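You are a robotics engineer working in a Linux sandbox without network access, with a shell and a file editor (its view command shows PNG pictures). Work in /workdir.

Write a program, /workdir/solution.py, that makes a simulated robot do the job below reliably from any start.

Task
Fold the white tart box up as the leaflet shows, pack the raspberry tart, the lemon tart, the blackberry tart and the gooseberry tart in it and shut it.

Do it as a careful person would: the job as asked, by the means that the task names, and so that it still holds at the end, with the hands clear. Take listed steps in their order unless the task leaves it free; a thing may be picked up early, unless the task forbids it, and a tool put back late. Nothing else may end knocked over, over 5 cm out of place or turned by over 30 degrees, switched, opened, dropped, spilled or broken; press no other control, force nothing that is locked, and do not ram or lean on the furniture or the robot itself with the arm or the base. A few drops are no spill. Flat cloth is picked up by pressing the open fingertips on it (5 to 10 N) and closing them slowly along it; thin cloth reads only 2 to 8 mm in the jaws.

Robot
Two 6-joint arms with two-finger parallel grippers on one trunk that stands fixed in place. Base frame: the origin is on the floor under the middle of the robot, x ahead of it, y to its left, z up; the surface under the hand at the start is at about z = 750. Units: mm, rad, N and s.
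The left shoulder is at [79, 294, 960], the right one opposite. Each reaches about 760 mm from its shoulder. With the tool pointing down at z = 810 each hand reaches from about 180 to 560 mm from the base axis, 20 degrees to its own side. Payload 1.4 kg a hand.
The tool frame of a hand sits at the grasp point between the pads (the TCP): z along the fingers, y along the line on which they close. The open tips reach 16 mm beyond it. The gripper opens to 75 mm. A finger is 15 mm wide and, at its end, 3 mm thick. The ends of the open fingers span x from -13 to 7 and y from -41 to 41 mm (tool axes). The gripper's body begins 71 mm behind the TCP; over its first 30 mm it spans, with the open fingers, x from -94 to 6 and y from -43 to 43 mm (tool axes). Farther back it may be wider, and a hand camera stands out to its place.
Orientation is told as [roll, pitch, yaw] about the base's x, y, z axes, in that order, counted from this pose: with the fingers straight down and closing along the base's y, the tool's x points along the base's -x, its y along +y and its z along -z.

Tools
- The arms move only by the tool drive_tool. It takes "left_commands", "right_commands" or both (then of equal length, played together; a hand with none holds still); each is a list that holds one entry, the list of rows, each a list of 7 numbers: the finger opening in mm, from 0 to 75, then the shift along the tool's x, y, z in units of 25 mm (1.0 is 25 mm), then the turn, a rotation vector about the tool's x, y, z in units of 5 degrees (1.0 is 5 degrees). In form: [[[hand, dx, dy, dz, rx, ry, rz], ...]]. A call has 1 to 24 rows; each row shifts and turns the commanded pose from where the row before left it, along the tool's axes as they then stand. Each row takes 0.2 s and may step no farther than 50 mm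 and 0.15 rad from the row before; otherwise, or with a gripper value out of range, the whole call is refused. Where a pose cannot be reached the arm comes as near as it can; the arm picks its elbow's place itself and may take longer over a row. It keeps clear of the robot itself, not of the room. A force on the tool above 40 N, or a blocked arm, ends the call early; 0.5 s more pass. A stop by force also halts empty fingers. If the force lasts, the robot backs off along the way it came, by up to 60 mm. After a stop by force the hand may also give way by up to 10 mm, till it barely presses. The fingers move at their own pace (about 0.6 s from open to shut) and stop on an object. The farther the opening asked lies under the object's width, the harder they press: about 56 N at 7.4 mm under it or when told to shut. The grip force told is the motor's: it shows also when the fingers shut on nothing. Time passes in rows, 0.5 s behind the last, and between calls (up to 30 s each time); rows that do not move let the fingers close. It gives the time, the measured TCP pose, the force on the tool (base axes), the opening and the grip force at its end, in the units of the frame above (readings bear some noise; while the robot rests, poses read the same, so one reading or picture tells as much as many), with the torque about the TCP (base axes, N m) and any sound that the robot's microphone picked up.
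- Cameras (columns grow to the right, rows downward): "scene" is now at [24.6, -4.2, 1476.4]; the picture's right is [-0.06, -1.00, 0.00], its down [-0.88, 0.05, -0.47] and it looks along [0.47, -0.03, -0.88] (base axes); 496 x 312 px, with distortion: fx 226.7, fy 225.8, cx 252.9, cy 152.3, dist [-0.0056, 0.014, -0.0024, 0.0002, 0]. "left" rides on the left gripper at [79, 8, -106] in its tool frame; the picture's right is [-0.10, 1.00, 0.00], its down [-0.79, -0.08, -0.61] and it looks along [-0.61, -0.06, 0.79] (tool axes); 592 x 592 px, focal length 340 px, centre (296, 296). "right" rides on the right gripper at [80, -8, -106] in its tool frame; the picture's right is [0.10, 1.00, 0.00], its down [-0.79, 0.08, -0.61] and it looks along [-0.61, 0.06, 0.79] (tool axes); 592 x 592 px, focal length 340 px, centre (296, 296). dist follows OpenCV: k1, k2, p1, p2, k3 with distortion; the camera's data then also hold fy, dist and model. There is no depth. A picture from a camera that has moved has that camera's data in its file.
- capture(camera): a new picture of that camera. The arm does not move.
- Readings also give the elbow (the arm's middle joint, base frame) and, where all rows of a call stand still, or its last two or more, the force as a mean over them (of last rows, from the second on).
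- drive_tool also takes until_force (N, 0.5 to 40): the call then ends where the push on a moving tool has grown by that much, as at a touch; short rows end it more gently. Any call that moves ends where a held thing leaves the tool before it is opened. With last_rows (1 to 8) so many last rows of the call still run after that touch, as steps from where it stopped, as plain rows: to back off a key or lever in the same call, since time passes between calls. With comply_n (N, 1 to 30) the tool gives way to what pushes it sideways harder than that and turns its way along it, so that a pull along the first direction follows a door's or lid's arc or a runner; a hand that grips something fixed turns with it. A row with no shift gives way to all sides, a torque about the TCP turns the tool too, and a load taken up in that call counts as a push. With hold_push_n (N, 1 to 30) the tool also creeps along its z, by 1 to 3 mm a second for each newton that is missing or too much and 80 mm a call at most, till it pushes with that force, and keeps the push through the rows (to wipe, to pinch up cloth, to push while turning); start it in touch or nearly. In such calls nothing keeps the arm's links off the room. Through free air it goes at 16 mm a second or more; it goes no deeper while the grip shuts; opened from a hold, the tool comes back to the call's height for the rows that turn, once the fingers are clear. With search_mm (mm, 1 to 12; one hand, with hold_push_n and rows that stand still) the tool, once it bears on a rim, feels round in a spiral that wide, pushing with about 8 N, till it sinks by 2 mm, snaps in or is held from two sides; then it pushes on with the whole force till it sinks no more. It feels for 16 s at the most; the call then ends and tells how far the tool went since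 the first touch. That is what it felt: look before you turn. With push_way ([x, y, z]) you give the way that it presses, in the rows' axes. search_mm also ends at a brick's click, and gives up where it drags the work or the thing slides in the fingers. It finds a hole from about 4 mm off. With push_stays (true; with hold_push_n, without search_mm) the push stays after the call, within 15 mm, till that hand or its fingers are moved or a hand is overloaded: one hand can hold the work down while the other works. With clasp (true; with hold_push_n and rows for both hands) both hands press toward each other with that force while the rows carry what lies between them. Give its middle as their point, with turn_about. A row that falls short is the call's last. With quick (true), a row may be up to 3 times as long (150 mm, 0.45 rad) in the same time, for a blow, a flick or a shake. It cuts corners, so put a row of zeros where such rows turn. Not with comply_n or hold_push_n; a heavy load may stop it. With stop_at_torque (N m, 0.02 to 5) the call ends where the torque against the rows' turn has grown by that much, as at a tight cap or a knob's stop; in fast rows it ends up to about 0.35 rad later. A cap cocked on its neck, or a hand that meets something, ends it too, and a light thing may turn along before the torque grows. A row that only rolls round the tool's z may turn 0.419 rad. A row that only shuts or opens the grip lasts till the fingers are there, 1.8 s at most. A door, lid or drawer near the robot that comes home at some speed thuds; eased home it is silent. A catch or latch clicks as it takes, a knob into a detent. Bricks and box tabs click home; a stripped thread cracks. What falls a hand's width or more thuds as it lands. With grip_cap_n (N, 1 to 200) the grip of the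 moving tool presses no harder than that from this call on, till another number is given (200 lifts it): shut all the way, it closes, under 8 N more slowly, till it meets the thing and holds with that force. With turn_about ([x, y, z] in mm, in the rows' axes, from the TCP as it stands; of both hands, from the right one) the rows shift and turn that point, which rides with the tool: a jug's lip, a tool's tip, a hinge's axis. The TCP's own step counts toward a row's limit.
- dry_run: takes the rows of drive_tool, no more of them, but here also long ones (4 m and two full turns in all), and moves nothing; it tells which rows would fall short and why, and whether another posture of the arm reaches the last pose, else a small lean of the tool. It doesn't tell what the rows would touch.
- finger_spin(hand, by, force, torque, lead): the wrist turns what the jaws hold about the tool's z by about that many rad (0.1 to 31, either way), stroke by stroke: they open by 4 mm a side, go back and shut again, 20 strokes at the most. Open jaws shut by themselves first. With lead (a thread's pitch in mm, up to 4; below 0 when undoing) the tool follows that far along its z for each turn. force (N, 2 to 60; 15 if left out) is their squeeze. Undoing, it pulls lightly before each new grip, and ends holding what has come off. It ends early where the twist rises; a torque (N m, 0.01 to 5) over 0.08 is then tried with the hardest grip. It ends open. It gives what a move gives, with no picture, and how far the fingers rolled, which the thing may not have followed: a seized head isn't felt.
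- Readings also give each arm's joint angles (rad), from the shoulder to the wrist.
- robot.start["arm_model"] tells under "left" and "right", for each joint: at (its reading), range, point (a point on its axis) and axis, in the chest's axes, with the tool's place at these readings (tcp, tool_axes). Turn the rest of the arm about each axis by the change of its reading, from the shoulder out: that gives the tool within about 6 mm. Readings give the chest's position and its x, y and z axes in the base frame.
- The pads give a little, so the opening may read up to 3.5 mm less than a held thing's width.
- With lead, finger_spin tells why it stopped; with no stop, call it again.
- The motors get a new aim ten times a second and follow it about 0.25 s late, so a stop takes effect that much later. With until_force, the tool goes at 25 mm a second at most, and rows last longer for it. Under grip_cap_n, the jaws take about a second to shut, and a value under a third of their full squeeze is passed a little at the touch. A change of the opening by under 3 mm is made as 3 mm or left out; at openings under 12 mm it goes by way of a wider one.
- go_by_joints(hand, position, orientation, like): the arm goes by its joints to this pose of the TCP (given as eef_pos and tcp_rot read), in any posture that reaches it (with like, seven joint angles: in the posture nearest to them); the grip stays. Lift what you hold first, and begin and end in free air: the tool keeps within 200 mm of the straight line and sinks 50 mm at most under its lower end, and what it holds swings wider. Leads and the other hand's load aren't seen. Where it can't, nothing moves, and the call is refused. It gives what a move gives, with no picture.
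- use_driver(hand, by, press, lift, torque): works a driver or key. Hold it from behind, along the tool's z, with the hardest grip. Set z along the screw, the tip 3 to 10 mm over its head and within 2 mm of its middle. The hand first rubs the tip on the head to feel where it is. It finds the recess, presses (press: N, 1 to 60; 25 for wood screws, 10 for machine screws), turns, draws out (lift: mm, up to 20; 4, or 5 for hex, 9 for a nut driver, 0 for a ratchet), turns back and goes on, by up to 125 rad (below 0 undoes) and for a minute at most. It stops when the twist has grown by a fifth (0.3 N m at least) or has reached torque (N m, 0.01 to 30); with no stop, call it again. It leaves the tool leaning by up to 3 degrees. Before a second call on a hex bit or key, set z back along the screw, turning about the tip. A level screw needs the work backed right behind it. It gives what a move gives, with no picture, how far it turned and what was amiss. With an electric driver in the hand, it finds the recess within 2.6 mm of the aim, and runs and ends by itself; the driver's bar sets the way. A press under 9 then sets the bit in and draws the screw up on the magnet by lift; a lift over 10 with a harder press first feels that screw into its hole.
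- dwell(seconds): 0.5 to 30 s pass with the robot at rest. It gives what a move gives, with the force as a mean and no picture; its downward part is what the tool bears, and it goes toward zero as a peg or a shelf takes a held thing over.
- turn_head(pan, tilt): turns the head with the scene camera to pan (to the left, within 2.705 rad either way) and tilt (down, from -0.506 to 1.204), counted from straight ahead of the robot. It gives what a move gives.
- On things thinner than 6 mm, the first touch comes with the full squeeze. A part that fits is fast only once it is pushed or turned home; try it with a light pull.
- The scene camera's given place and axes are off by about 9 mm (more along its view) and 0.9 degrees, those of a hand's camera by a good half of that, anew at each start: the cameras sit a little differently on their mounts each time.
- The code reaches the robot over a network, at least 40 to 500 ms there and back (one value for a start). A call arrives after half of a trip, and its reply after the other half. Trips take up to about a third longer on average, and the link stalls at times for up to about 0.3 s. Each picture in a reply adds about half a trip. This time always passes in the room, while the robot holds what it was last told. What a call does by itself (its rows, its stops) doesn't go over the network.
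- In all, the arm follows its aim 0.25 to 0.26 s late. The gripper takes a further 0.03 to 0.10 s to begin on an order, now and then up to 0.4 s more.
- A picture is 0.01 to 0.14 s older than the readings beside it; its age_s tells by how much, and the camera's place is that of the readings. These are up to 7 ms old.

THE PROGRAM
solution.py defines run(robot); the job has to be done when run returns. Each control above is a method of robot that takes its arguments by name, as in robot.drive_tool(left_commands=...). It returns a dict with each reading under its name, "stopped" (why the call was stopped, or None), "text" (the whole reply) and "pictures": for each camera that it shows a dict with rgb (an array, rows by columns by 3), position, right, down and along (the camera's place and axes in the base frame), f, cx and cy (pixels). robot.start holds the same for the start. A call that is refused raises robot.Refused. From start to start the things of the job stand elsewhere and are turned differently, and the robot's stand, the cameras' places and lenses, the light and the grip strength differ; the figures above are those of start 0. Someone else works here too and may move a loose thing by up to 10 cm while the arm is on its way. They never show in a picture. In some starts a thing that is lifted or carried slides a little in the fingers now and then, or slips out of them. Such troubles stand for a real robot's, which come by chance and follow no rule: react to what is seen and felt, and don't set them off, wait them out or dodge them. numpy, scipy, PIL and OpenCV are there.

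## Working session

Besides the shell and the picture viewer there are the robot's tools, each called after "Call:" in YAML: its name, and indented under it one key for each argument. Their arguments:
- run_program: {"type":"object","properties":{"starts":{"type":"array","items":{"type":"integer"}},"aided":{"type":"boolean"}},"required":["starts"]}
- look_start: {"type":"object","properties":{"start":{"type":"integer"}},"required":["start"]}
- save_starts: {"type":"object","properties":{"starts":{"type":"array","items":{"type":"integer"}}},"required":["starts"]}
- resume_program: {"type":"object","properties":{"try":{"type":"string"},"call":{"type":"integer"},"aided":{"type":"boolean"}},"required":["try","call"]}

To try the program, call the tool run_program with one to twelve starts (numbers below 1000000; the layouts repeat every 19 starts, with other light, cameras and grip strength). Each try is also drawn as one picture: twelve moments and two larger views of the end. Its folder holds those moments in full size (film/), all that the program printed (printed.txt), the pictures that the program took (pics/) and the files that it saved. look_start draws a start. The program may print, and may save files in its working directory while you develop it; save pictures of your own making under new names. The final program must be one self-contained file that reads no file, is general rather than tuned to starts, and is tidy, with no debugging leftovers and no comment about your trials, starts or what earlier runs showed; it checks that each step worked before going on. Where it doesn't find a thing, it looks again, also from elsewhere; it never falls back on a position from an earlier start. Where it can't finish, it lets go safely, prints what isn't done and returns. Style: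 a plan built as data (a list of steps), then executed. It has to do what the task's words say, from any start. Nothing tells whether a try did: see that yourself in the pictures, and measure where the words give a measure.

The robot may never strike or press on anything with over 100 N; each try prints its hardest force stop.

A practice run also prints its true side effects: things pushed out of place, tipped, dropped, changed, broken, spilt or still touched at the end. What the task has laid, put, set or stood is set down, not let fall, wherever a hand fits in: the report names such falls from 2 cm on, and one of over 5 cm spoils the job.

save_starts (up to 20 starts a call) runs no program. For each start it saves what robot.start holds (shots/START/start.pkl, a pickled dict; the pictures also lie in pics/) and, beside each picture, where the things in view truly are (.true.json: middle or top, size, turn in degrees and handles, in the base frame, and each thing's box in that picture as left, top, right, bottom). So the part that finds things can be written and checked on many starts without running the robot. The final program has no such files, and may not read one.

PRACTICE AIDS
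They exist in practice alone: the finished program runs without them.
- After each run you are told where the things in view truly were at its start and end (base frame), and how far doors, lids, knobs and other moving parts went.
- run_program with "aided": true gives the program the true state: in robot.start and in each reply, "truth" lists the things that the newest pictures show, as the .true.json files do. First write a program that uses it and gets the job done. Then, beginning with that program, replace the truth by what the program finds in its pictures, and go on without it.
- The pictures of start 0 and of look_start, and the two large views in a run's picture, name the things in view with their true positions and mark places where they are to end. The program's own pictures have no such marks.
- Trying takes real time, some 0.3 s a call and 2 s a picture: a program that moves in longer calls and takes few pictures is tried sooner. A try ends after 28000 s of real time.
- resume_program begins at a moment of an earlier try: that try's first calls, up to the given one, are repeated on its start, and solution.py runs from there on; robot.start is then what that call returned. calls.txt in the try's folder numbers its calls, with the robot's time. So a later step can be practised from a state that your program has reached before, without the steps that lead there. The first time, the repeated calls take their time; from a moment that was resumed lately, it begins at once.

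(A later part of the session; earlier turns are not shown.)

```bash
cd /workdir && cat fin/6_rig.py
```

```text
# ---------------------------------------------------------------- moving and looking

# One way to do something: the hand, what speaks against it, its poses in the box frame, and the details.
Option = namedtuple("Option", "hand cost poses detail", defaults=[None])
BULK = np.array([(79, 0, -112, 21), (-78, -28, -80, 17), (-78, 28, -80, 17), (-10, -28, -80, 17), (-10, 28, -80, 17),
                 (-44, 0, -112, 31), (-44, 0, -166, 42), (-3, -10, -54, 10), (-3, 10, -54, 10), (-84, -10, -60, 11),
                 (-84, 10, -60, 11), (1, -3, 12, 5), (1, 3, 12, 5)], float)
PARKED = {hand: Pose((230, y, 180), attitude(0), 75) for hand, y in zip(HANDS, (400, -400))}
WAYS_OUT = (0, 40), (40, 0), (0, 90), (50, 50), (90, 0), (90, 60), (140, 0), (140, 80)
AT_EASE, SAFE_GAP, BODY_MARGIN = 20.0, 35.0, 34.0


def fill(start, path, speed, spin):
    """The path with so many more poses that no row is longer than speed (mm) or spin (degrees)."""
    poses = []
    for pose in path:
        push = np.linalg.norm(pose.push - start.push)
        length = max((np.linalg.norm(pose.tip - start.tip) + push) / speed, push / 4,
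                     np.degrees(np.linalg.norm(rotvec(start.rotation.T @ pose.rotation))) / spin)
        count = max(1, int(np.ceil(length - 1e-3)))
        poses += [start.toward(pose, (i + 1) / count) for i in range(count)]
        start = pose
    return poses


def joint_path(postures):
    def count(a, b):
        return int(np.abs((b - a) * [1, 1, 1, 0.55, 0.55, 0.5]).max() / 0.06) + 2

    return np.concatenate([np.linspace(a, b, count(a, b))[1:] for a, b in zip(postures, postures[1:])])


class Rig:
    """Moves the hands in the box frame, and keeps track of the box."""

    def __init__(self, robot):
        self.robot, self.reply = robot, robot.start
        self.arms = {hand: Arm(robot.start, hand) for hand in HANDS}
        self.box, self.shape, self.other_shapes, self.room = Frame(400, -100, 0), Shape({}), [], None
        self.eye, self.last_views, self.tints, self.clicks = None, {}, {}, 0
        self.sheet, self.tarts, self.packed, self.locked, self.attempt = None, {}, {}, {}, 0

    def all_tarts(self):
        """Where the tarts were last seen, in the base frame; the packed ones go with the box."""
        return self.tarts | {name: self.box.world(middle) for name, middle in self.packed.items()}

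    def for_arm(self, hand, pose):
        """A pose of the box frame as the arm's model has to take it."""
        return pose.seen_from(WORLD, self.box).but(shift=-self.arms[hand].offset)

    def in_box(self, hand, pose):
        return pose.but(shift=self.arms[hand].offset).seen_from(self.box, WORLD)

    def goal(self, hand):
        return self.in_box(hand, self.arms[hand].goal)

    def width(self, hand):
        return self.reply[hand + "_width"]

    def joints(self, hand):
        """The joints' angles, less what the hand's push has bent them by."""
        arm = self.arms[hand]
        q = arm.joints(self.reply)
        return q - arm.chain.effort(q, arm.goal.push) * Chain.HIDDEN_GIVE

    def where(self, hand):
        """The pose that the hand has got to."""
        return self.in_box(hand, self.arms[hand].pose_at(self.joints(hand), self.width(hand)))

    def lag(self, hand):
        """How far the finger tips are held back from their goal."""
        return np.linalg.norm(self.where(hand).tip - self.goal(hand).tip)

    def call(self, control, **arguments):
        try:
            self.reply = {**self.reply, **getattr(self.robot, control)(**arguments)}
        except self.robot.Refused as refusal:
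            raise Trouble(f"{control} was refused: {refusal}") from refusal
        self.clicks += sum(line.count("click") for line in self.reply["text"].split("\n") if line.startswith("heard"))

    def pause(self, seconds):
        self.call("dwell", seconds=seconds)

    def go(self, hand, *path, speed=35.0, spin=6.5, rest=0, cap=None):
        """Takes a hand through poses; it rests for so many rows at the end. cap limits the grip from now on."""
        arm = self.arms[hand]
        poses = fill(arm.goal, [self.for_arm(hand, pose) for pose in path], speed, spin)
        rows = arm.rows_for(poses + poses[-1:] * rest)
        while rows:
            extra, arm.cap = ({}, arm.cap) if cap in (None, arm.cap) else ({"grip_cap_n": cap}, cap)
            before = self.reply
            self.call("drive_tool", **{hand + "_commands": [[row for row, _ in rows[:24]]]}, **extra)
            stop = self.reply["stopped"]
            short = re.search(rf"{hand} hand out of reach(?:.*short by ([\d.]+) mm and ([\d.]+) rad)?", self.reply["text"])
            done = int(re.search(r"row (\d+)", stop)[1]) if stop and "row" in stop else min(len(rows), 24)
            (arm.q, arm.lead, arm.sent, arm.goal), rows = rows[done - 1][1], rows[done:]
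            if stop:
                self.restore(OTHER[hand], before)
            if stop or short:
                with suppress(Trouble):
                    self.call("go_by_joints", hand=hand, position=list(self.reply[hand + "_eef_pos"]),
                              orientation=list(self.reply[hand + "_tcp_rot"]), like=list(self.reply[hand + "_joint angles"]))
                arm.take_over(self.reply, arm.goal.width)
                if stop and (arm.holding or "left the tool" not in stop):
                    raise Trouble(stop)
                if short and not (short[1] and float(short[1]) < 4 and float(short[2]) < 0.1):
                    raise Trouble(f"the {hand} arm is in the robot's own way")
                rows = arm.rows_for([state[-1] for _, state in rows] or poses[-1:] * bool(stop))
            if arm.holding and self.width(hand) < 0.8:
                raise Trouble(f"the {hand} hand has lost its hold")

    def restore(self, hand, before):
        """A stop leaves the resting hand slack as well; if it was pressing, it presses again."""
        arm, goal = self.arms[hand], self.goal(hand)
        arm.take_over(before, goal.width)
        if goal.push.any():
            self.go(hand, goal)

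    def settle(self, hand, axes=(1, 1, 0), within=1.5):
        """Shifts the command until the tips rest at their goal despite the joints' friction."""
        arm = self.arms[hand]
        for _ in range(2):
            miss = (self.goal(hand).tip - self.where(hand).tip) * axes
            if np.linalg.norm(miss) > within:
                arm.trim = np.clip(arm.trim + 0.7 * self.box.rotation @ miss, -12, 12)
                self.go(hand, self.goal(hand))

    def gap(self, balls):
        """How far balls of the base frame are from the things and from the card, in any shape that it may have."""
        local = np.concatenate([self.box.local(balls[..., :3]), balls[..., 3:]], -1)
        gaps = np.min([shape.gap(local) for shape in (self.shape, *self.other_shapes)], 0)
        return np.minimum(gaps, self.room.gap(balls)) if self.room else gaps

    def clearance(self, hand, postures, width):
        """The share of a safe distance that the arm keeps on a way; that distance grows from what its ends have."""
        postures = np.r_[[self.arms[hand].q], postures]
        other, balls = self.arms[OTHER[hand]], self.arms[hand].balls(postures, width)
        own = np.minimum(gap_between(balls, other.balls(other.q, other.goal.width)), body_gap(balls[:, :-7]))
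        gaps, growth = np.minimum(self.gap(balls), 3.2 * (own - 21)), 6 * np.arange(len(postures))
        safe = np.minimum(np.minimum(gaps[0] + growth, gaps[-1] + growth[::-1]), SAFE_GAP)
        return 1 - ((safe - gaps) / (np.maximum(safe, 0) + 10)).max()

    def detour(self, hand, way, width):
        """Bends a way that passes close to something, by trial, till it keeps clearer; gives it and its clearance."""
        arm, chance, widest = self.arms[hand], np.random.default_rng(0), self.clearance(hand, way, width)
        knots = np.r_[[arm.q], way][np.linspace(0, len(way), 5).round().astype(int)]
        for _ in range(250):
            tried = knots + np.outer((0, *chance.random(3), 0), chance.normal(0, 0.15, 6))
            if widest < 0.7 and (arm.chain.room(tried) >= np.minimum(arm.chain.room(knots), 0.15)).all():
                if (share := self.clearance(hand, joint_path(tried), width)) > widest + 0.01:
                    knots, way, widest = tried, joint_path(tried), share
        return way, widest

    def travel(self, hand, pose, least=0.15):
        """Takes a hand through free air, by the shortest of several ways that keeps clear of everything."""
        arm = self.arms[hand]
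        last = arm.solve(self.for_arm(hand, pose))
        if last is None:
            raise Trouble(f"the {hand} hand cannot reach far enough")
        if np.abs(last - arm.q).max() > 0.5:
            arm.offset, arm.trim = np.zeros(3), np.zeros(3)

        def exits(end, q):
            raised = [arm.solve(end.back(back).but(shift=EZ * up), q) for back, up in WAYS_OUT]
            return [[q]] + [[q, high] for high in raised if high is not None and arm.chain.room(high) > 0.03]

        ways = []
        for out, home in product(exits(arm.goal, arm.q), exits(self.for_arm(hand, pose), last)):
            middles = (out[-1] + home[-1]) / 2 - np.outer((0.2, 0.45, 0.7), (0, 0.8, 0.3, -1.1, 0, 0))
            ways += [joint_path(out + middle + home[::-1])
                     for middle in [[]] + [[q] for q in middles if arm.chain.room(q) > 0.04]]
        best, widest, width = None, -np.inf, max(arm.goal.width, pose.width)
        for way in sorted(ways, key=len):
            share = self.clearance(hand, way, width)
            best, widest = (way, share) if share > widest + 0.02 else (best, widest)
            if widest > 0.85:
                break
        if widest < 0.6:
            best, widest = self.detour(hand, best, width)
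        self.note_gap(hand, widest)
        if widest < least:
            raise Trouble(f"there is no clear way for the {hand} hand")
        path = [self.in_box(hand, arm.pose_at(q, arm.goal.width if i < 2 else pose.width)) for i, q in enumerate(best)]
        self.go(hand, *path[:-1], pose, speed=42, spin=8)

    def note_gap(self, hand, gap):
        pass

    def is_parked(self, hand):
        return np.linalg.norm(self.arms[hand].goal.tip - PARKED[hand].tip) < 15

    def park(self, *hands):
        for hand in hands:
            if not self.is_parked(hand):
                self.travel(hand, PARKED[hand].seen_from(self.box, WORLD), -np.inf)

    def comfort(self, places, options, margin=15):
        """For each place of the box and each option, the least room (mm, or half degrees) left to the arm."""
        count = max(len(option.poses) for option in options)
        paths = [(option.poses + option.poses[-1:] * count)[:count] for option in options]
        tips = np.array([[pose.tip for pose in path] for path in paths])
        rotations = np.array([[pose.rotation for pose in path] for path in paths])
        bulk = np.tile(BULK, tips.shape[:2] + (1, 1))
        bulk[..., -6:, 1] += np.multiply.outer([[pose.width for pose in path] for path in paths], [-0.5, 0.5] * 3)
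        result = np.empty((len(places), len(options)))
        for hand, arm in self.arms.items():
            own = np.array([option.hand == hand for option in options])
            for i, place in enumerate(places if own.any() else []):
                rotation = place.rotation @ rotations[own]
                position = place.world(tips[own]) - rotation @ TIP
                q = arm.chain.postures(position, rotation) - arm.errors[:6]
                true, read = placed(bulk[own], position, rotation), placed(bulk[own], *arm.chain.forward(q)[:2])
                result[i, own] = np.min([2 * np.degrees(arm.chain.room(q)), self.room.gap(true) - margin,
                                         body_gap(read) - BODY_MARGIN - 3 * self.attempt], (0, 2))
        return result

    def arm_balls(self, option, place=None):
        """The balls of an arm at each pose of an option."""
        arm, poses = self.arms[option.hand], [pose.seen_from(WORLD, place or self.box) for pose in option.poses]
        rotations = np.array([pose.rotation for pose in poses])
        q = arm.chain.postures(WORLD.world([pose.tip for pose in poses]) - rotations @ TIP, rotations)
        return arm.balls(q - arm.errors[:6], max(pose.width for pose in poses))

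    def worth(self, places, options, margin=15):
        """How good the options are at each place. A new attempt weighs them a little differently."""
        whims = [min(self.attempt, 2) * np.sin(99 * self.attempt * (option.poses[0].rotation @ [1, 2, 3]).sum()) ** 2
                 for option in options]
        costs = np.array([option.cost for option in options]) + 2 * np.array(whims)
        return np.minimum(self.comfort(places, options, margin), AT_EASE) - costs

    def view(self, camera):
        """A new picture, with its camera where the calibration has it and the arms masked."""
        self.call("capture", camera=camera)
        view = View(self.reply["pictures"][camera])
        for hand, arm in self.arms.items():
            if hand == camera:
                view.pose = arm.camera_on(*arm.true_pose(self.joints(hand)), arm.errors)
                view.hide(arm.balls(self.joints(hand), self.width(hand))[:22] + [0, 0, 0, 1.5])
                view.hide(np.r_[self.arms[hand].true_pose(self.joints(hand))[0], 0.8 * self.width(hand) * arm.holding][None])
                view.hidden[450:] = True
                self.last_views[hand] = copy(view)
        if camera == "scene" and self.eye:
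            view.pose, view.spread = self.eye, np.repeat([0.004, 1.5], 3)
        for hand in set(HANDS) - {camera}:
            view.hide(self.arms[hand].cover(self.joints(hand), self.width(hand)))
        view.grade(self.room.is_wood if self.room else before_robot, self.tints.get(camera))
        return view

    def sight(self, hand, reach=25, swing=6, unsure=None):
        """Finds the box, and the unsure creases' angles, in a hand's picture; corrects the hand by it."""
        view, arm = self.view(hand), self.arms[hand]
        fit = locate(view, self.box, self.shape, reach, swing, unsure or {})
        tip = WORLD.world(arm.pose_at(self.joints(hand), 0).tip)
        arm.offset = fit.pose[0] + fit.pose[1] @ view.pose[1].T @ (tip - view.pose[0]) - tip
        self.box, self.shape = fit.box, fit.shape.but(self.locked)

    def glance(self, hand, reach=15, swing=4):
        """A sighting from nearby, where too little may show to trust its angles; gives the shape seen, if any."""
        known = self.shape
        with suppress(Trouble):
            self.sight(hand, reach, swing)
            seen, self.shape = self.shape, known
            return seen
        return None

    def expect_box(self, hand):
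        """The glance before a hand goes in. Only after two failed attempts does it go in without seeing the box."""
        seen = self.glance(hand, 25, 6)
        if not seen and self.attempt < 2:
            raise Trouble("the box is not where it should be")
        return self.shape.but({hinge: seen[hinge] for hinge in HINGES if seen})

    def vantages(self, hand, unsure):
        """Poses from which this hand's camera can measure the unsure creases, each with the doubt that it leaves."""
        target = np.mean([self.shape.point(name, PANELS[name].hinge) for name in unsure] + [np.zeros(3)], 0)
        options, arm, rated = [], self.arms[hand], []
        distances = (310, 400, 470) if self.other_shapes else (310, 400)
        for yaw, (lean, slant), far in product(range(0, 360, 30), ((-10, 40), (5, 22), (10, 35), (30, 20)), distances):
            rotation = attitude(yaw, lean)
            tip = target - rotation @ (far * np.array([-sin(slant), 0, cos(slant)]) + CAMERA)
            options.append(Option(hand, 0, [Pose(tip, rotation, 75)]))
        for option, comfort in zip(options, self.comfort([self.box], options)[0]):
            if comfort > 8 and self.gap(self.arm_balls(option))[0] > SAFE_GAP + 8:
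                view, pose = copy(self.last_views[hand]), option.poses[0].seen_from(WORLD, self.box)
                view.pose = arm.camera_on(WORLD.world(pose.tip) - pose.rotation @ TIP, pose.rotation, arm.errors)
                view.back(self.room.is_wood)
                view.dark = view.hidden
                doubts, length = Fit(view, self.box, self.shape, [30, 30, 8], dict.fromkeys(unsure, 10.0)).foresee()
                cost = doubts[2:].sum() + doubts[:2].sum() / 4 + 1500 / (length + 1)
                rated.append(Option(hand, cost + np.linalg.norm(pose.tip - arm.goal.tip) / 400, option.poses, view))
        return [option._replace(cost=option.cost + ambiguity(option.detail, self.box, self.shape, unsure))
                for option in sorted(rated, key=lambda option: option.cost)[:12]]

    def inspect(self, unsure, reach=45, swing=12):
        """Measures the box's place and creases from a good viewpoint; tries another if that shows too little."""
        options = sorted((option for hand in HANDS for option in self.vantages(hand, unsure)),
                         key=lambda option: option.cost)
        for hand, _, (pose,), _ in options[:1] + options[3:4]:
            self.park(OTHER[hand])
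            with suppress(Trouble):
                self.travel(hand, pose)
                return self.sight(hand, reach, swing, unsure)
        self.survey(unsure)

    def survey(self, unsure=None, reach=140, swing=35):
        """Finds the box and maps the table with the head's camera, with both hands out of the way."""
        self.park(*HANDS)
        view = self.view("scene")
        fit = locate(view, self.box, self.shape, reach, swing, unsure or {})
        self.box, self.room = fit.box, Room(view, fit.box, fit.shape)
        self.shape = self.shape.but({name: fit.shape[name] for name in unsure or ()})
        if self.sheet is not None:
            self.sheet = self.room.find_sheet(view, self.sheet)
            self.sort_things()
        return view

    def sort_things(self):
        self.room.sort_things(self.sheet, [middle for name, middle in self.tarts.items() if name not in self.packed])


def before_robot(points):
    """A part of the room that is likely to be table."""
    return (np.abs(points[..., 0] - 440) < 120) & (np.abs(points[..., 1] + 180) < 280)
```

```bash
cd /workdir && cat fin/7_holds.py fin/2_card.py
```

```text
# ---------------------------------------------------------------- holding and placing the box

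GRIP_DEPTH = 27
ON_TABLE = np.array([(x, y, 0) for x, y in oblong(-90, 90, -120, 120)])
BASE = np.array([(x, y, 0) for x, y in oblong(-75, 75, -90, 70)])


class Grip:
    """A hold on a panel's faces: where along its crease, how far from it, the fingers' lean and which way round."""

    def __init__(self, name, along, depth, lean, flip):
        panel = PANELS[name]
        self.name, self.along, self.depth, self.lean, self.flip = name, along, depth, lean, flip
        self.tip = panel.hinge + panel.axis * along + panel.out * depth
        ahead, across = -panel.out * cos(lean) - panel.axis * sin(lean), EZ * flip
        self.rotation = np.c_[np.cross(across, ahead), across, ahead]

    def on(self, shape, width=0, press=0):
        return Pose(shape.point(self.name, self.tip), shape.places[self.name][0] @ self.rotation, width, -press * EZ)

    def around(self, shape, held, width):
        """Open jaws that stand as for the shape held, but with the panel as it is between them."""
        panel = PANELS[self.name]
        middle = self.tip + panel.out * (panel.length - self.depth) / 2
        return self.on(held, width).but(shift=shape.point(self.name, middle) - held.point(self.name, middle))


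def grips(name, alongs, leans, depth=GRIP_DEPTH):
    return [Grip(name, along, depth, lean, flip) for along, lean, flip in product(alongs, leans, (1, -1))]


def blend(first, last, share):
    return Shape({name: first[name] + (last[name] - first[name]) * share for name in PANELS})


def lid_laid_flat(shape):
    return shape.but(dict.fromkeys(HINGES, 0))


def grip_options(shape, candidates, stages, width, cost=0.0, hand="right"):
    """Ways to take a panel and lead it through the stages; each has the poses to come, to hold and to leave."""
    name = candidates[0].name
    paths = []
    for grip in candidates:
        around = grip.around(shape, stages[0], width)
        paths.append([around.back(55), around] + [grip.on(stage) for stage in stages] + [grip.on(stages[-1], 34).back(45)])
    balls = np.array([[pose.balls() for pose in path] for path in paths])
    coming = np.minimum(shape.gap(balls[:, :2]).min(1), shape.gap((balls[:, 0] + 2 * balls[:, 1]) / 3))
    holding = np.min([stage.gap(balls[:, 2 + i], family(name)) for i, stage in enumerate(stages)], 0)
    return [Option(hand, cost + abs(grip.lean) % 90 / 25 + abs(grip.along) / 40 + max(0, 10 - before) + 2 * max(0, 3 - after),
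                   path, (grip, stages))
            for grip, path, before, after in zip(candidates, paths, coming, holding) if before > 2 and after > -3]


def choose(rig, options, places=None):
    if not options:
        raise Trouble("there is no room for the hand")
    return options[rig.worth(places or [rig.box], options).min(0).argmax()]


def take(rig, option):
    """Takes hold of a panel, and checks that the card is in the jaws."""
    hand, grip, (hover, around, held), planned = option.hand, option.detail[0], option.poses[:3], rig.shape
    rig.travel(hand, hover)
    seen = rig.expect_box(hand)
    rig.arms[hand].offset = rig.arms[hand].offset - rig.box.rotation @ (grip.on(seen).tip - grip.on(planned).tip)
    rig.go(hand, hover, around, speed=10)
    rig.go(hand, around.but(width=20), around.but(width=20), around.toward(held, 0.3).but(width=14),
           around.toward(held, 0.6).but(width=0), held, speed=8, rest=4, cap=200)
    for squeeze in (45, 34):
        if rig.reply[hand + "_gripper_force"] < 30:
            rig.go(hand, held, rest=3, cap=squeeze)
    if not 1.0 < rig.width(hand) < 6.0:
        raise Trouble(f"the {grip.name} is not in the jaws")
    rig.arms[hand].holding = True


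def leave(rig, hand, pose, width=40):
    rig.go(hand, pose, speed=15)
    rig.arms[hand].holding = False
    rig.go(hand, pose.but(width=14), pose.but(width=width), pose.but(width=width), pose.but(width=width).back(55), speed=15)


def lead(rig, hand, grip, first, last, step, press=0):
    """Turns the panel in the jaws from one shape of the card to another."""
    count = int(abs(last[grip.name] - first[grip.name]) / step) + 2
    rig.go(hand, *(grip.on(blend(first, last, share), press=press) for share in np.linspace(0, 1, count)), speed=15)


def between(first, last, share):
    return Frame(*(first.values + (last.values - first.values) * share))


def carry(rig, hand, place):
    """Slides the box to a place by the wall that is in the jaws."""
    if place.distance(rig.box) > 1:
        held = rig.goal(hand).but(push=np.zeros(3))
        path = [held.seen_from(rig.box, between(rig.box, place, share)) for share in np.linspace(0.2, 1, 5)]
        rig.go(hand, *path, speed=12, spin=3, rest=1)
        rig.box = place


def free_space(rig, places, ground):
    """How clear of other things the card lies at each place, and how far these points of it are on the table."""
    points = np.r_[rig.shape.edges()[0][::4], lid_laid_flat(rig.shape).edges()[0][2::4]]
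    balls = np.array([np.c_[place.world(points), np.zeros(len(points))] for place in places])
    depth = rig.room.depth[rig.room.cells(np.array([place.world(ground) for place in places]))].min(1)
    return np.min([rig.room.gap(balls) - 8, body_gap(balls), depth], 0)


def best_place(rig, demands, hint, pull=0.02, ground=ON_TABLE):
    """A place for the box at which each list of options has a good one: where it is, or else near the hint."""
    if not all(demands):
        raise Trouble("there is no room for the hand")
    hint = Frame(*hint)
    places = [Frame(*(hint.values + change))
              for change in product(spread_of(120, 15), spread_of(175, 25), spread_of(40, 8))]
    space = free_space(rig, places, ground)
    losses = pull * np.array([place.distance(hint) for place in places]) + np.interp(space, (-100, 0, 12), (336, 12, 0))

    def worth(place):
        worths = [rig.worth([place], options).max() for options in demands]
        return min(worths) + 0.1 * (np.mean(worths) - min(worths))

    def scraping(place):
        on_the_way = free_space(rig, [between(rig.box, place, share) for share in np.linspace(0, 1, 9)], ground)
        return 3 * max(0, min(on_the_way[0], on_the_way[-1], 6) - on_the_way.min())

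    bound = min(AT_EASE - min(option.cost for option in options) for options in demands)
    off_table = max(0, -rig.room.depth[rig.room.cells(rig.box.world(ground))].min())
    best, top = rig.box, worth(rig.box) - pull * rig.box.distance(hint) - 3 * off_table + 5
    for i in np.argsort(losses)[:1500]:
        if bound - losses[i] <= top:
            break
        if (score := worth(places[i]) - losses[i]) > top and (score := score - scraping(places[i])) > top:
            best, top = places[i], score
    return best


def side_options(rig, sides, leans=range(-40, 41, 20)):
    """Ways to take the box by a side wall that stands."""
    depth, options = GRIP_DEPTH + 8 * bool(rig.packed), []
    for side in sides:
        if rig.shape[side] > 30:
            options += grip_options(rig.shape, grips(side, (-45, -20, 0, 20, 45), leans, depth),
                                    [rig.shape.but({side: 90})], 56, abs(rig.shape[side] - 90) / 10)
    return options


def let_side_go(rig, hand, grip):
    """Opens the jaws on a side wall while they follow it to where it springs."""
    if rig.shape[grip.name] > 70:
        rig.shape = rig.shape.but({grip.name: 88})
        return leave(rig, hand, grip.on(rig.shape))
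    rig.arms[hand].holding = False
    held, around = rig.goal(hand), grip.around(rig.shape, rig.shape.but({grip.name: 90}), 50)
    rig.go(hand, *(held.toward(around, share).but(width=width) for share, width in ((0.3, 0), (0.6, 6), (0.9, 10), (1, 14))),
           around, around, around.back(45), speed=15)


def bring(rig, place):
    """Moves the box to a place, with a new hold on the way if need be."""
    for _ in range(3):
        if place.distance(rig.box) < 20:
            return
        options = side_options(rig, SIDES)
        options += [option._replace(hand="left", cost=option.cost + 6) for option in options]
        for share in (1, 0.65, 0.35):
            goal = between(rig.box, place, share)
            option = choose(rig, options, [rig.box, goal])
            if rig.comfort([rig.box, goal], [option]).min() > 4:
                break
        rig.park(OTHER[option.hand])
        take(rig, option)
        carry(rig, option.hand, goal)
        let_side_go(rig, option.hand, option.detail[0])
        rig.inspect({})


def arrange(rig, demands, hint, pull=0.02, ground=ON_TABLE):
    bring(rig, best_place(rig, demands, hint, pull, ground))


def take_side_to(rig, options, hint, pull=0.02):
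    """Takes a side wall and slides the box by it to where the option goes well; gives that option."""
    place = best_place(rig, [options], hint, pull)
    there = rig.worth([place], options)[0]
    here = rig.worth([rig.box], [option._replace(poses=option.poses[:3]) for option in options])[0]
    if np.minimum(here, there).max() < min(there.max() - 4, 8):
        bring(rig, place)
        here = rig.worth([rig.box], [option._replace(poses=option.poses[:3]) for option in options])[0]
    option = options[np.minimum(here, there).argmax()]
    rig.park(OTHER[option.hand])
    take(rig, option)
    carry(rig, option.hand, place)
    return option


def beside(rig, options, busy, part=slice(None), place=None):
    """The options, burdened by how near they come to the other arm while that goes through the option busy."""
    theirs = rig.arm_balls(busy, place).reshape(-1, 4)
    return [option._replace(cost=option.cost + max(0, 45 - gap_between(rig.arm_balls(option, place)[part], theirs).min()))
            for option in options]


def pin(rig, option, force):
    """Holds the card down with the finger tips."""
    hover, spot = option.poses
    if np.linalg.norm(rig.goal(option.hand).tip - spot.tip) > 12 or not rig.goal(option.hand).push.any():
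        unpin(rig, option.hand)
        rig.travel(option.hand, hover)
        rig.go(option.hand, spot.but(shift=15 * EZ), speed=15)
        rig.go(option.hand, spot, spot.but(push=-force * EZ), speed=6, rest=1)


def unpin(rig, hand, lift=45):
    if rig.goal(hand).push.any():
        pose = rig.goal(hand).but(push=np.zeros(3))
        rig.go(hand, pose, pose.but(shift=lift * EZ), speed=12)
# ---------------------------------------------------------------- the card
# The box frame has its origin on the table under the middle of the base, Y toward the double front wall and
# Z up; the far side is at +X. All measures are those of the flat blank.


def oblong(x0, x1, y0, y1):
    return [(x0, y0), (x1, y0), (x1, y1), (x0, y1)]


def edge_samples(polygon, step=4.0):
    """Points along a convex polygon in the middle of the card, and their normals out of it."""
    corners = np.c_[polygon, np.full(len(polygon), CARD / 2)]
    samples = []
    for a, b in zip(corners, np.roll(corners, -1, 0)):
        length = np.linalg.norm(b - a)
        if length >= 8:
            normal = np.cross(b - a, EZ) / length
            normal *= np.sign(normal @ (a - corners.mean(0)))
            shares = np.linspace(2, length - 2, max(2, int(length / step))) / length
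            samples += [(a + (b - a) * share, normal) for share in shares]
    return np.array(samples)


def half_planes(polygon):
    """The edges of a convex polygon as eight rows (normal, distance), some of them twice."""
    corners = np.array(polygon, float)
    normals = (np.roll(corners, -1, 0) - corners) @ [[0, -1], [1, 0]]
    normals /= np.linalg.norm(normals, axis=1)[:, None] * np.sign(normals[0] @ (corners[0] - corners.mean(0)))
    return np.resize(np.c_[normals, (normals * corners).sum(1)], (8, 3))


class Panel:
    """A stiff part of the card: the panel that it hangs on, the middle of its crease and the way out from it."""

    def __init__(self, parent, hinge, out, *pieces):
        self.parent, self.hinge, self.out = parent, np.r_[hinge, CARD / 2], np.r_[out, 0.0]
        self.axis, self.pieces = np.cross(self.out, EZ), [np.array(piece, float) for piece in pieces]
        self.length = max(((piece - hinge) @ out).max() for piece in self.pieces)
        self.samples = np.concatenate([edge_samples(piece) for piece in pieces])


def make_panels():
    front_ear = np.array([(89.5, 88), (134, 88), (134, 127), (124, 147.2), (89.5, 147.2)])
    back_ear = np.array([(89.5, -88), (134, -88), (134, -124), (124, -144.6), (89.5, -144.6)])
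    wing = np.array([(81.5, -147), (90, -148.7), (97, -153), (110, -168), (123, -192), (123, -291), (81.5, -308.5)])
    inner_wall = [(-84, 147.3), (84, 147.3), (81.3, 193.6), (-81.3, 193.6)]
    tabs = oblong(-62, -32.5, 193.6, 196.4), oblong(32.5, 62, 193.6, 196.4)
    panels = {
        "base": Panel(None, (0, 0), (0, 0), oblong(-86.5, 86.5, -91.7, 91.6)),
        "front wall": Panel("base", (0, 91.6), (0, 1), oblong(-86.5, 86.5, 91.6, 140.5)),
        "wall top": Panel("front wall", (0, 140.5), (0, 1), oblong(-84, 84, 140.5, 147.3)),
        "inner wall": Panel("wall top", (0, 147.3), (0, 1), inner_wall, *tabs),
        "back wall": Panel("base", (0, -91.7), (0, -1), oblong(-86.5, 86.5, -140.8, -91.7)),
        "lid": Panel("back wall", (0, -140.8), (0, -1), oblong(-81.5, 81.5, -314, -140.8)),
        "flap": Panel("lid", (0, -314), (0, -1), [(-76, -314), (76, -314), (66, -355), (-66, -355)]),
    }
    for name, x in (("far", 1), ("near", -1)):
        side = f"{name} side"
        panels[side] = Panel("base", (86.5 * x, 0), (x, 0), oblong(86.5 * x, 135.6 * x, -88, 88))
        panels[f"{name} front ear"] = Panel(side, (110 * x, 88), (0, 1), front_ear * [x, 1])
        panels[f"{name} back ear"] = Panel(side, (110 * x, -88), (0, -1), back_ear * [x, 1])
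        panels[f"{name} wing"] = Panel("lid", (81.5 * x, -240), (x, 0), wing * [x, 1])
    return panels


PANELS = make_panels()
SIDES, HINGES = ("far side", "near side"), ("back wall", "lid")
PIECES = [name for name, panel in PANELS.items() for _ in panel.pieces]
PIECE_EDGES = np.array([half_planes(piece) for panel in PANELS.values() for piece in panel.pieces])
OWNERS = np.array([name for name, panel in PANELS.items() for _ in panel.samples])


def family(name):
    """A panel and all that hang on it."""
    return [name] + [kin for child, panel in PANELS.items() if panel.parent == name for kin in family(child)]


def rest_after(angle):
    """The angle that a crease springs back to when it has been held at this one."""
    return max(0.0, 0.64 * (angle - 12))


class Shape:
    """The card with its creases at given angles in degrees."""

    def __init__(self, angles):
        self.angles = {name: float(angles.get(name, 0.0)) for name in PANELS}
        self.places = {"base": (np.eye(3), np.zeros(3))}
        for name, panel in PANELS.items():
            if panel.parent:
                rotation, shift = self.places[panel.parent]
                fold = about(panel.axis, self.angles[name])
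                self.places[name] = rotation @ fold, rotation @ (panel.hinge - fold @ panel.hinge) + shift

    def __getitem__(self, name):
        return self.angles[name]

    def but(self, changes):
        return Shape({**self.angles, **changes})

    def point(self, name, flat):
        """Where a point of the flat blank has got to."""
        rotation, shift = self.places[name]
        return np.asarray(flat, float) @ rotation.T + shift

    def shaded(self, eye):
        """The panels that turn a steep outer face to this point. In the table's light such a face may look like wood."""
        return [name for name, (rotation, shift) in self.places.items()
                if (eye - shift) @ rotation[:, 2] < 0 and rotation[2, 2] > -0.5 and name != "inner wall"]

    def solids(self, names):
        """The corners of the two faces of each piece of these panels."""
        for name in names:
            for piece in PANELS[name].pieces:
                yield [self.point(name, np.c_[piece, np.full(len(piece), z)]) for z in (0.0, CARD)]

    def edges(self):
        """For all edge samples: the point, the way out of the panel and the panel's normal."""
        parts = [(self.point(name, panel.samples[:, 0]), panel.samples[:, 1] @ self.places[name][0].T,
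                  np.tile(self.places[name][0][:, 2], (len(panel.samples), 1))) for name, panel in PANELS.items()]
        return [np.concatenate(part) for part in zip(*parts)]

    def motion(self, crease, points, owners):
        """How points of the card move for a degree more at a crease."""
        panel = PANELS[crease]
        way = np.cross(self.places[crease][0] @ panel.axis, points - self.point(crease, panel.hinge))
        return np.radians(way) * np.isin(owners, family(crease))[:, None]

    def gap(self, balls, skip=()):
        """The least distance of balls from the table and from the panels that are not skipped."""
        kept = [i for i, name in enumerate(PIECES) if name not in skip]
        rotations, shifts = map(np.array, zip(*(self.places[PIECES[i]] for i in kept)))
        local = (balls[..., None, :, :3] - shifts[:, None]) @ rotations
        edges = PIECE_EDGES[kept]
        beside = (local[..., :2] @ edges[..., :2].transpose(0, 2, 1) - edges[:, None, :, 2]).max(-1)
        apart = np.hypot(np.maximum(beside, 0), np.maximum(np.abs(local[..., 2] - CARD / 2) - CARD / 2, 0))
        return (np.minimum(apart.min(-2), balls[..., 2]) - balls[..., 3]).min(-1)
```

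```bash
cd /workdir && cat S N C; cat devf.py | head -120
```

```text
#!/bin/bash
# ./S RUN/START step [step2]: log of steps
f=runs/${1/\//_start}/log.txt
awk -v a=$2 -v b=${3:-$2} '/^== /{on=($2>=a && $2<=b && $2!="end")} on' $f | sed -E "s/ (${HIDE:-FBe|FFe|NBe|NFe|FW|WT|IW|FS|NS})[0-9-]+\b//g" | grep -v "choose right comfort.*-16,-12" | cut -c1-170
#!/bin/bash
# N RUN from to [sed]: log lines between two call numbers; truth shown only where it changes
python3 - "$@" <<'P'
import sys,glob,re
f=sorted(glob.glob('/workdir/runs/'+sys.argv[1].replace('/','_start')+('' if '/' in sys.argv[1] else '*')+'/log.txt'))[-1]; n=0; last={}; a,b=int(sys.argv[2]),int(sys.argv[3])
for l in open(f):
    m=re.search(r'#(\d+)',l); n=int(m[1]) if m else n
    if a<=n<=b:
        w=l.split(); o=[]
        for x in w:
            m=re.fullmatch(r'(B)(\[.*)|(FBe|FFe|NBe|NFe|FS|NS|FWg|FW|WT|IW|BW|LID|NW|FL)(-?\d+)',x)
            if m:
                k=m[1] or m[3]
                if last.get(k)==x: continue
                last[k]=x
            o.append(x)
        print(re.sub(r'\.\d G',' G',' '.join(o))[:150])
P
#!/bin/bash
sed -E 's/ (FBe|FFe|NBe|NFe)(8[6-9]|90)//g; s/ (FS|NS|FW)(8[7-9]|9[0-2])//g; s/ IW9[89]//; s/ WT(79|8[01])//; s/ (FWg|NW)(9[89]|10[01])//g; s/ [zx]\[-?[0-9]+,-?[0-9]+,-?[0-9]+\]//g' | cut -c1-${W:-140}
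# ===== DEV HOOKS (not part of the final program)
import pickle, io, base64, builtins, time, traceback
builtins.DEVG = globals(); RESUME = FIRST = None; SPLIT = 0; TRIES = 9; UPTO = 99; DEV = {'n': 0, 'A': {}, 'B': None, 'T': {}, 'step': 0}
np.set_printoptions(linewidth=200, suppress=True, precision=1)
SHORT = {'right side': 'NS', 'left side': 'FS', 'right front ear': 'NFe', 'left front ear': 'FFe', 'right back ear': 'NBe', 'left back ear': 'FBe',
         'front wall': 'FW', 'wall top': 'WT', 'inner wall': 'IW', 'back wall': 'BW', 'lid': 'LID', 'right lid wing': 'NW', 'left lid wing': 'FWg', 'lid flap': 'FL'}
MINE = {'NS': 'near side', 'FS': 'far side', 'NFe': 'near front ear', 'FFe': 'far front ear', 'NBe': 'near back ear', 'FBe': 'far back ear', 'FW': 'front wall', 'WT': 'wall top', 'IW': 'inner wall', 'BW': 'back wall', 'LID': 'lid', 'NW': 'near wing', 'FWg': 'far wing', 'FL': 'flap'}
INV = {v: k for k, v in MINE.items()}
def say(*a):
    with open('log.txt', 'a') as f: print(*a, file=f)
def I(v): return str(np.round(v).astype(int).tolist()).replace(' ', '')
def learn(r):
    for t in r.get('truth', []):
        n = t['name']
        if n == 'white tart box': DEV['B'] = t
        elif 'now' in t and n[15:] in SHORT: DEV['A'][SHORT[n[15:]]] = t['now']
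        elif n.endswith(' tart') or 'sheet' in n: DEV['T'][n.split()[0]] = t
def tframe():
    b = DEV['B']; return b and Frame(b['centre'][0], b['centre'][1], b['yaw'] % 360 - 180)
def tstate():
    b = DEV['B']
    return (f"B{I(tframe().values)}" + (f"z{b['centre'][2]:.0f}" if b['centre'][2] > 753 else '') + ' ' + ' '.join(f"{k}{v:.0f}" for k, v in sorted(DEV['A'].items()) if abs(v) >= 1.5)) if b else ''
def dump(o):
    with open('rec.pkl', 'ab') as f: pickle.dump(o, f)
_call = Rig.call
def call(self, control, **kw):
    _call(self, control, **kw); DEV['n'] += 1; r = self.reply; learn(r)
    dump(dict(n=DEV['n'], control=control, r={k: v for k, v in r.items() if k != 'pictures'}))
    extra = [l for l in r['text'].split('\n') if 'heard' in l or 'out of reach' in l]
    if r['stopped'] or extra: say(f"!#{DEV['n']}", (r['stopped'] or '')[:110], *extra)
    if control == 'dwell': say(f" #{DEV['n']} dwell", tstate())
Rig.call = call
_go = Rig.go
def go(self, hand, *a, **kw):
    if SPLIT and len(a) > 1 and kw.get('speed', 99) <= SPLIT:
        for p in a[:-1]: go(self, hand, p, **{**kw, 'rest': 0})
        a = a[-1:]
    try: _go(self, hand, *a, **kw)
    finally:
        r = self.reply; g, w = self.goal(hand), self.where(hand)
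        say(f" #{DEV['n']} {hand[0]} g{I(g.tip)} e{I(w.tip - g.tip)} w{w.width:.1f} G{r[hand + '_gripper_force']:.0f} F{I(np.array(r[hand + '_contact_force']) @ self.box.rotation)}", tstate())
Rig.go = go
Rig.note_gap = lambda self, hand, gap: gap < 0.7 and say('! travel share', hand, round(gap, 2))
_view = Rig.view
def view(self, camera):
    v = _view(self, camera); DEV['view'] = v
    dump(dict(n=DEV['n'], control='view', camera=camera, png=cv2.imencode('.png', v.rgb)[1], focal=v.focal, centre=v.centre, pose=v.pose, hidden=np.packbits(v.hidden), backed=np.packbits(v.backed),
              usual=self.tints.get(camera), box=self.box.values, angles=self.shape.angles, B=DEV['B'], A=dict(DEV['A']), T=dict(DEV['T']), step=DEV['step']))
    return v
Rig.view = view
_locate = locate
def locate(view, box, shape, reach, swing, unsure):
    dump(dict(n=DEV['n'], control='locate', args=(reach, swing, unsure)))
    try: f = _locate(view, box, shape, reach, swing, unsure)
    except Trouble: say(f"? #{DEV['n']} locate failed r{reach}", tstate()); raise
    t = tframe()
    say(f"= #{DEV['n']} {'scene' if view.size[0] < 500 else 'hand'} r{reach} share{f.share:.2f} len{f.length:.0f} moved{I(f.box.values - box.values)}", f"err{I(f.box.values - t.values)} cam{I(f.pose[0] - view.pose[0])}" if t else I(f.box.values),
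        *[f"{INV[k]}={f.shape[k]:.0f}/{DEV['A'].get(INV[k], -99):.0f}" for k in INV if k in unsure or (t and abs(f.shape[k] - DEV['A'].get(INV[k], f.shape[k])) > 6)])
    return f
locate.__globals__['locate'] = locate
def traced(name, text):
    f = globals()[name]
    def g(*a, **k):
        t = time.process_time(); o = f(*a, **k); t = time.process_time() - t
        say(f"* {name}", text(o, *a, **k), f"{t:.0f}s" if t > 3 else ''); return o
    globals()[name] = g
def otext(rig, o):
    d = o.detail; d = d[0] if isinstance(d, tuple) else d; d = getattr(d, 'grip', d)
    return f"{o.hand} comfort{rig.comfort([rig.box], [o])[0, 0]:.0f} cost{o.cost:.0f} " + (f"{d.name} al{d.along:.0f} lean{d.lean:.0f} f{d.flip}" if isinstance(d, Grip) else f"z{I(o.poses[-1].rotation[:, 2] * 100)} x{I(o.poses[-1].rotation[:, 0] * 100)} at{I(o.poses[-1].tip)}")
traced('choose', lambda o, rig, *a: otext(rig, o))
traced('take_side_to', lambda o, rig, *a: otext(rig, o))
traced('best_route', lambda o, rig, *a: otext(rig, o))
traced('best_place', lambda o, rig, demands, hint, *a: f"{I(rig.box.values)}->{I(o.values)} hint{hint} worth{I([rig.worth([o], d).max() for d in demands])} space{free_space(rig, [o], ON_TABLE)[0]:.0f}")
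traced('fit_errors', lambda o, arms, guess: f"moved{I(o.values - guess.values)} " + (f"err{(o.values - tframe().values).round(1)} " if DEV['B'] else '') + ' '.join(f"{a.hand} n{len(a.sightings)} rms{np.sqrt(np.mean(a.misfits(a.errors, o)[15:] ** 2)):.1f} tips{a.tips is not None}" for a in arms))
traced('find_tarts', lambda o, rig, v: ' '.join(f"{k[0]}{I(p[:2] - DEV['T'][k]['centre'][:2]) if k in DEV['T'] else I(p[:2])}" for k, p in rig.tarts.items()) + f" sheet{rig.sheet is not None and I(rig.sheet.values)}")
traced('spot_tarts', lambda o, rig, hand, near: ' '.join(f"{k[0]}{I(p[:2])}" + (f"/{I(tframe().local(DEV['T'][k]['centre']))}" if k in DEV['T'] else '') for k, p in o.items()))
_CLS = {k: v for k, v in globals().items() if isinstance(v, type) and v.__module__ == Rig.__module__}
class _P(pickle.Pickler):
    def persistent_id(s, o): return 'robot' if o is DEV.get('robot') else None
    def reducer_override(s, o):
        if isinstance(o, type) and _CLS.get(o.__name__) is o: return eval, (f"__import__('builtins').DEVG['_CLS']['{o.__name__}']",)
        return NotImplemented
def checkpoint(rig, i):
    import zlib
    r = copy(rig); r.reply = {k: v for k, v in rig.reply.items() if k != 'pictures'}; r.last_views = {}
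    for h, v in rig.last_views.items():
        v = copy(v); v.rgb = v.tint = v.tone = None; v.dark = v.backed = v.hidden; r.last_views[h] = v
    f = io.BytesIO(); _P(f).dump((r, {k: v for k, v in DEV.items() if k not in ('robot', 'view')}))
    open(f"ck_{i:02d}_{DEV['n']}.pkl", 'wb').write(zlib.compress(f.getvalue()))
_carry_out = carry_out
def carry_out(rig, step):
    i = DEV['step'] = PLAN0.index(step); checkpoint(rig, i); say(f"== {i} {step.name} #{DEV['n']} t{rig.reply['t']:.0f}", tstate())
    return _carry_out(rig, step)
_recover = recover
def recover(rig, step):
    DEV['f'] = DEV.get('f', 0) + 1
    if DEV['f'] >= TRIES: raise KeyError('enough')
    return _recover(rig, step)
_print = print
def print(*a, **k):
    if 'file' not in k: say('!!', *a)
    _print(*a, **k)
_run, _Rig, PLAN0 = run, Rig, list(PLAN)
def run(robot):
    import zlib
    DEV['robot'] = robot; learn(robot.start); g = globals(); first = 0
    if RESUME:
        class U(pickle.Unpickler):
            def persistent_load(s, pid): return robot
        rig, d = U(io.BytesIO(zlib.decompress(base64.b64decode(RESUME)))).load(); DEV.update(d); rig.sheet = Frame(*rig.sheet[:2], 0) if isinstance(rig.sheet, np.ndarray) else rig.sheet; rig.__dict__.setdefault('other_shapes', []); rig.__dict__.setdefault('locked', HEMMED if rig.clicks >= 2 else {}); first = d['step'] if FIRST is None else FIRST; rig.sheet is None or rig.sort_things()
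    else: rig = Rig(robot)
    PLAN[:] = PLAN0[first:UPTO]; g['Rig'] = lambda r: rig
    try: _run(robot)
    except KeyError as e: say('!! CRASH', '' if 'enough' in str(e) else traceback.format_exc()[-900:])
    except Exception: say('!! CRASH', traceback.format_exc()[-900:])
    finally: g['Rig'] = _Rig
    if UPTO < len(PLAN0): DEV['step'] = UPTO; checkpoint(rig, UPTO)
    say(f"== end #{DEV['n']} t{rig.reply['t']:.0f}", tstate())
_see_lid = see_lid
def see_lid(rig):
```

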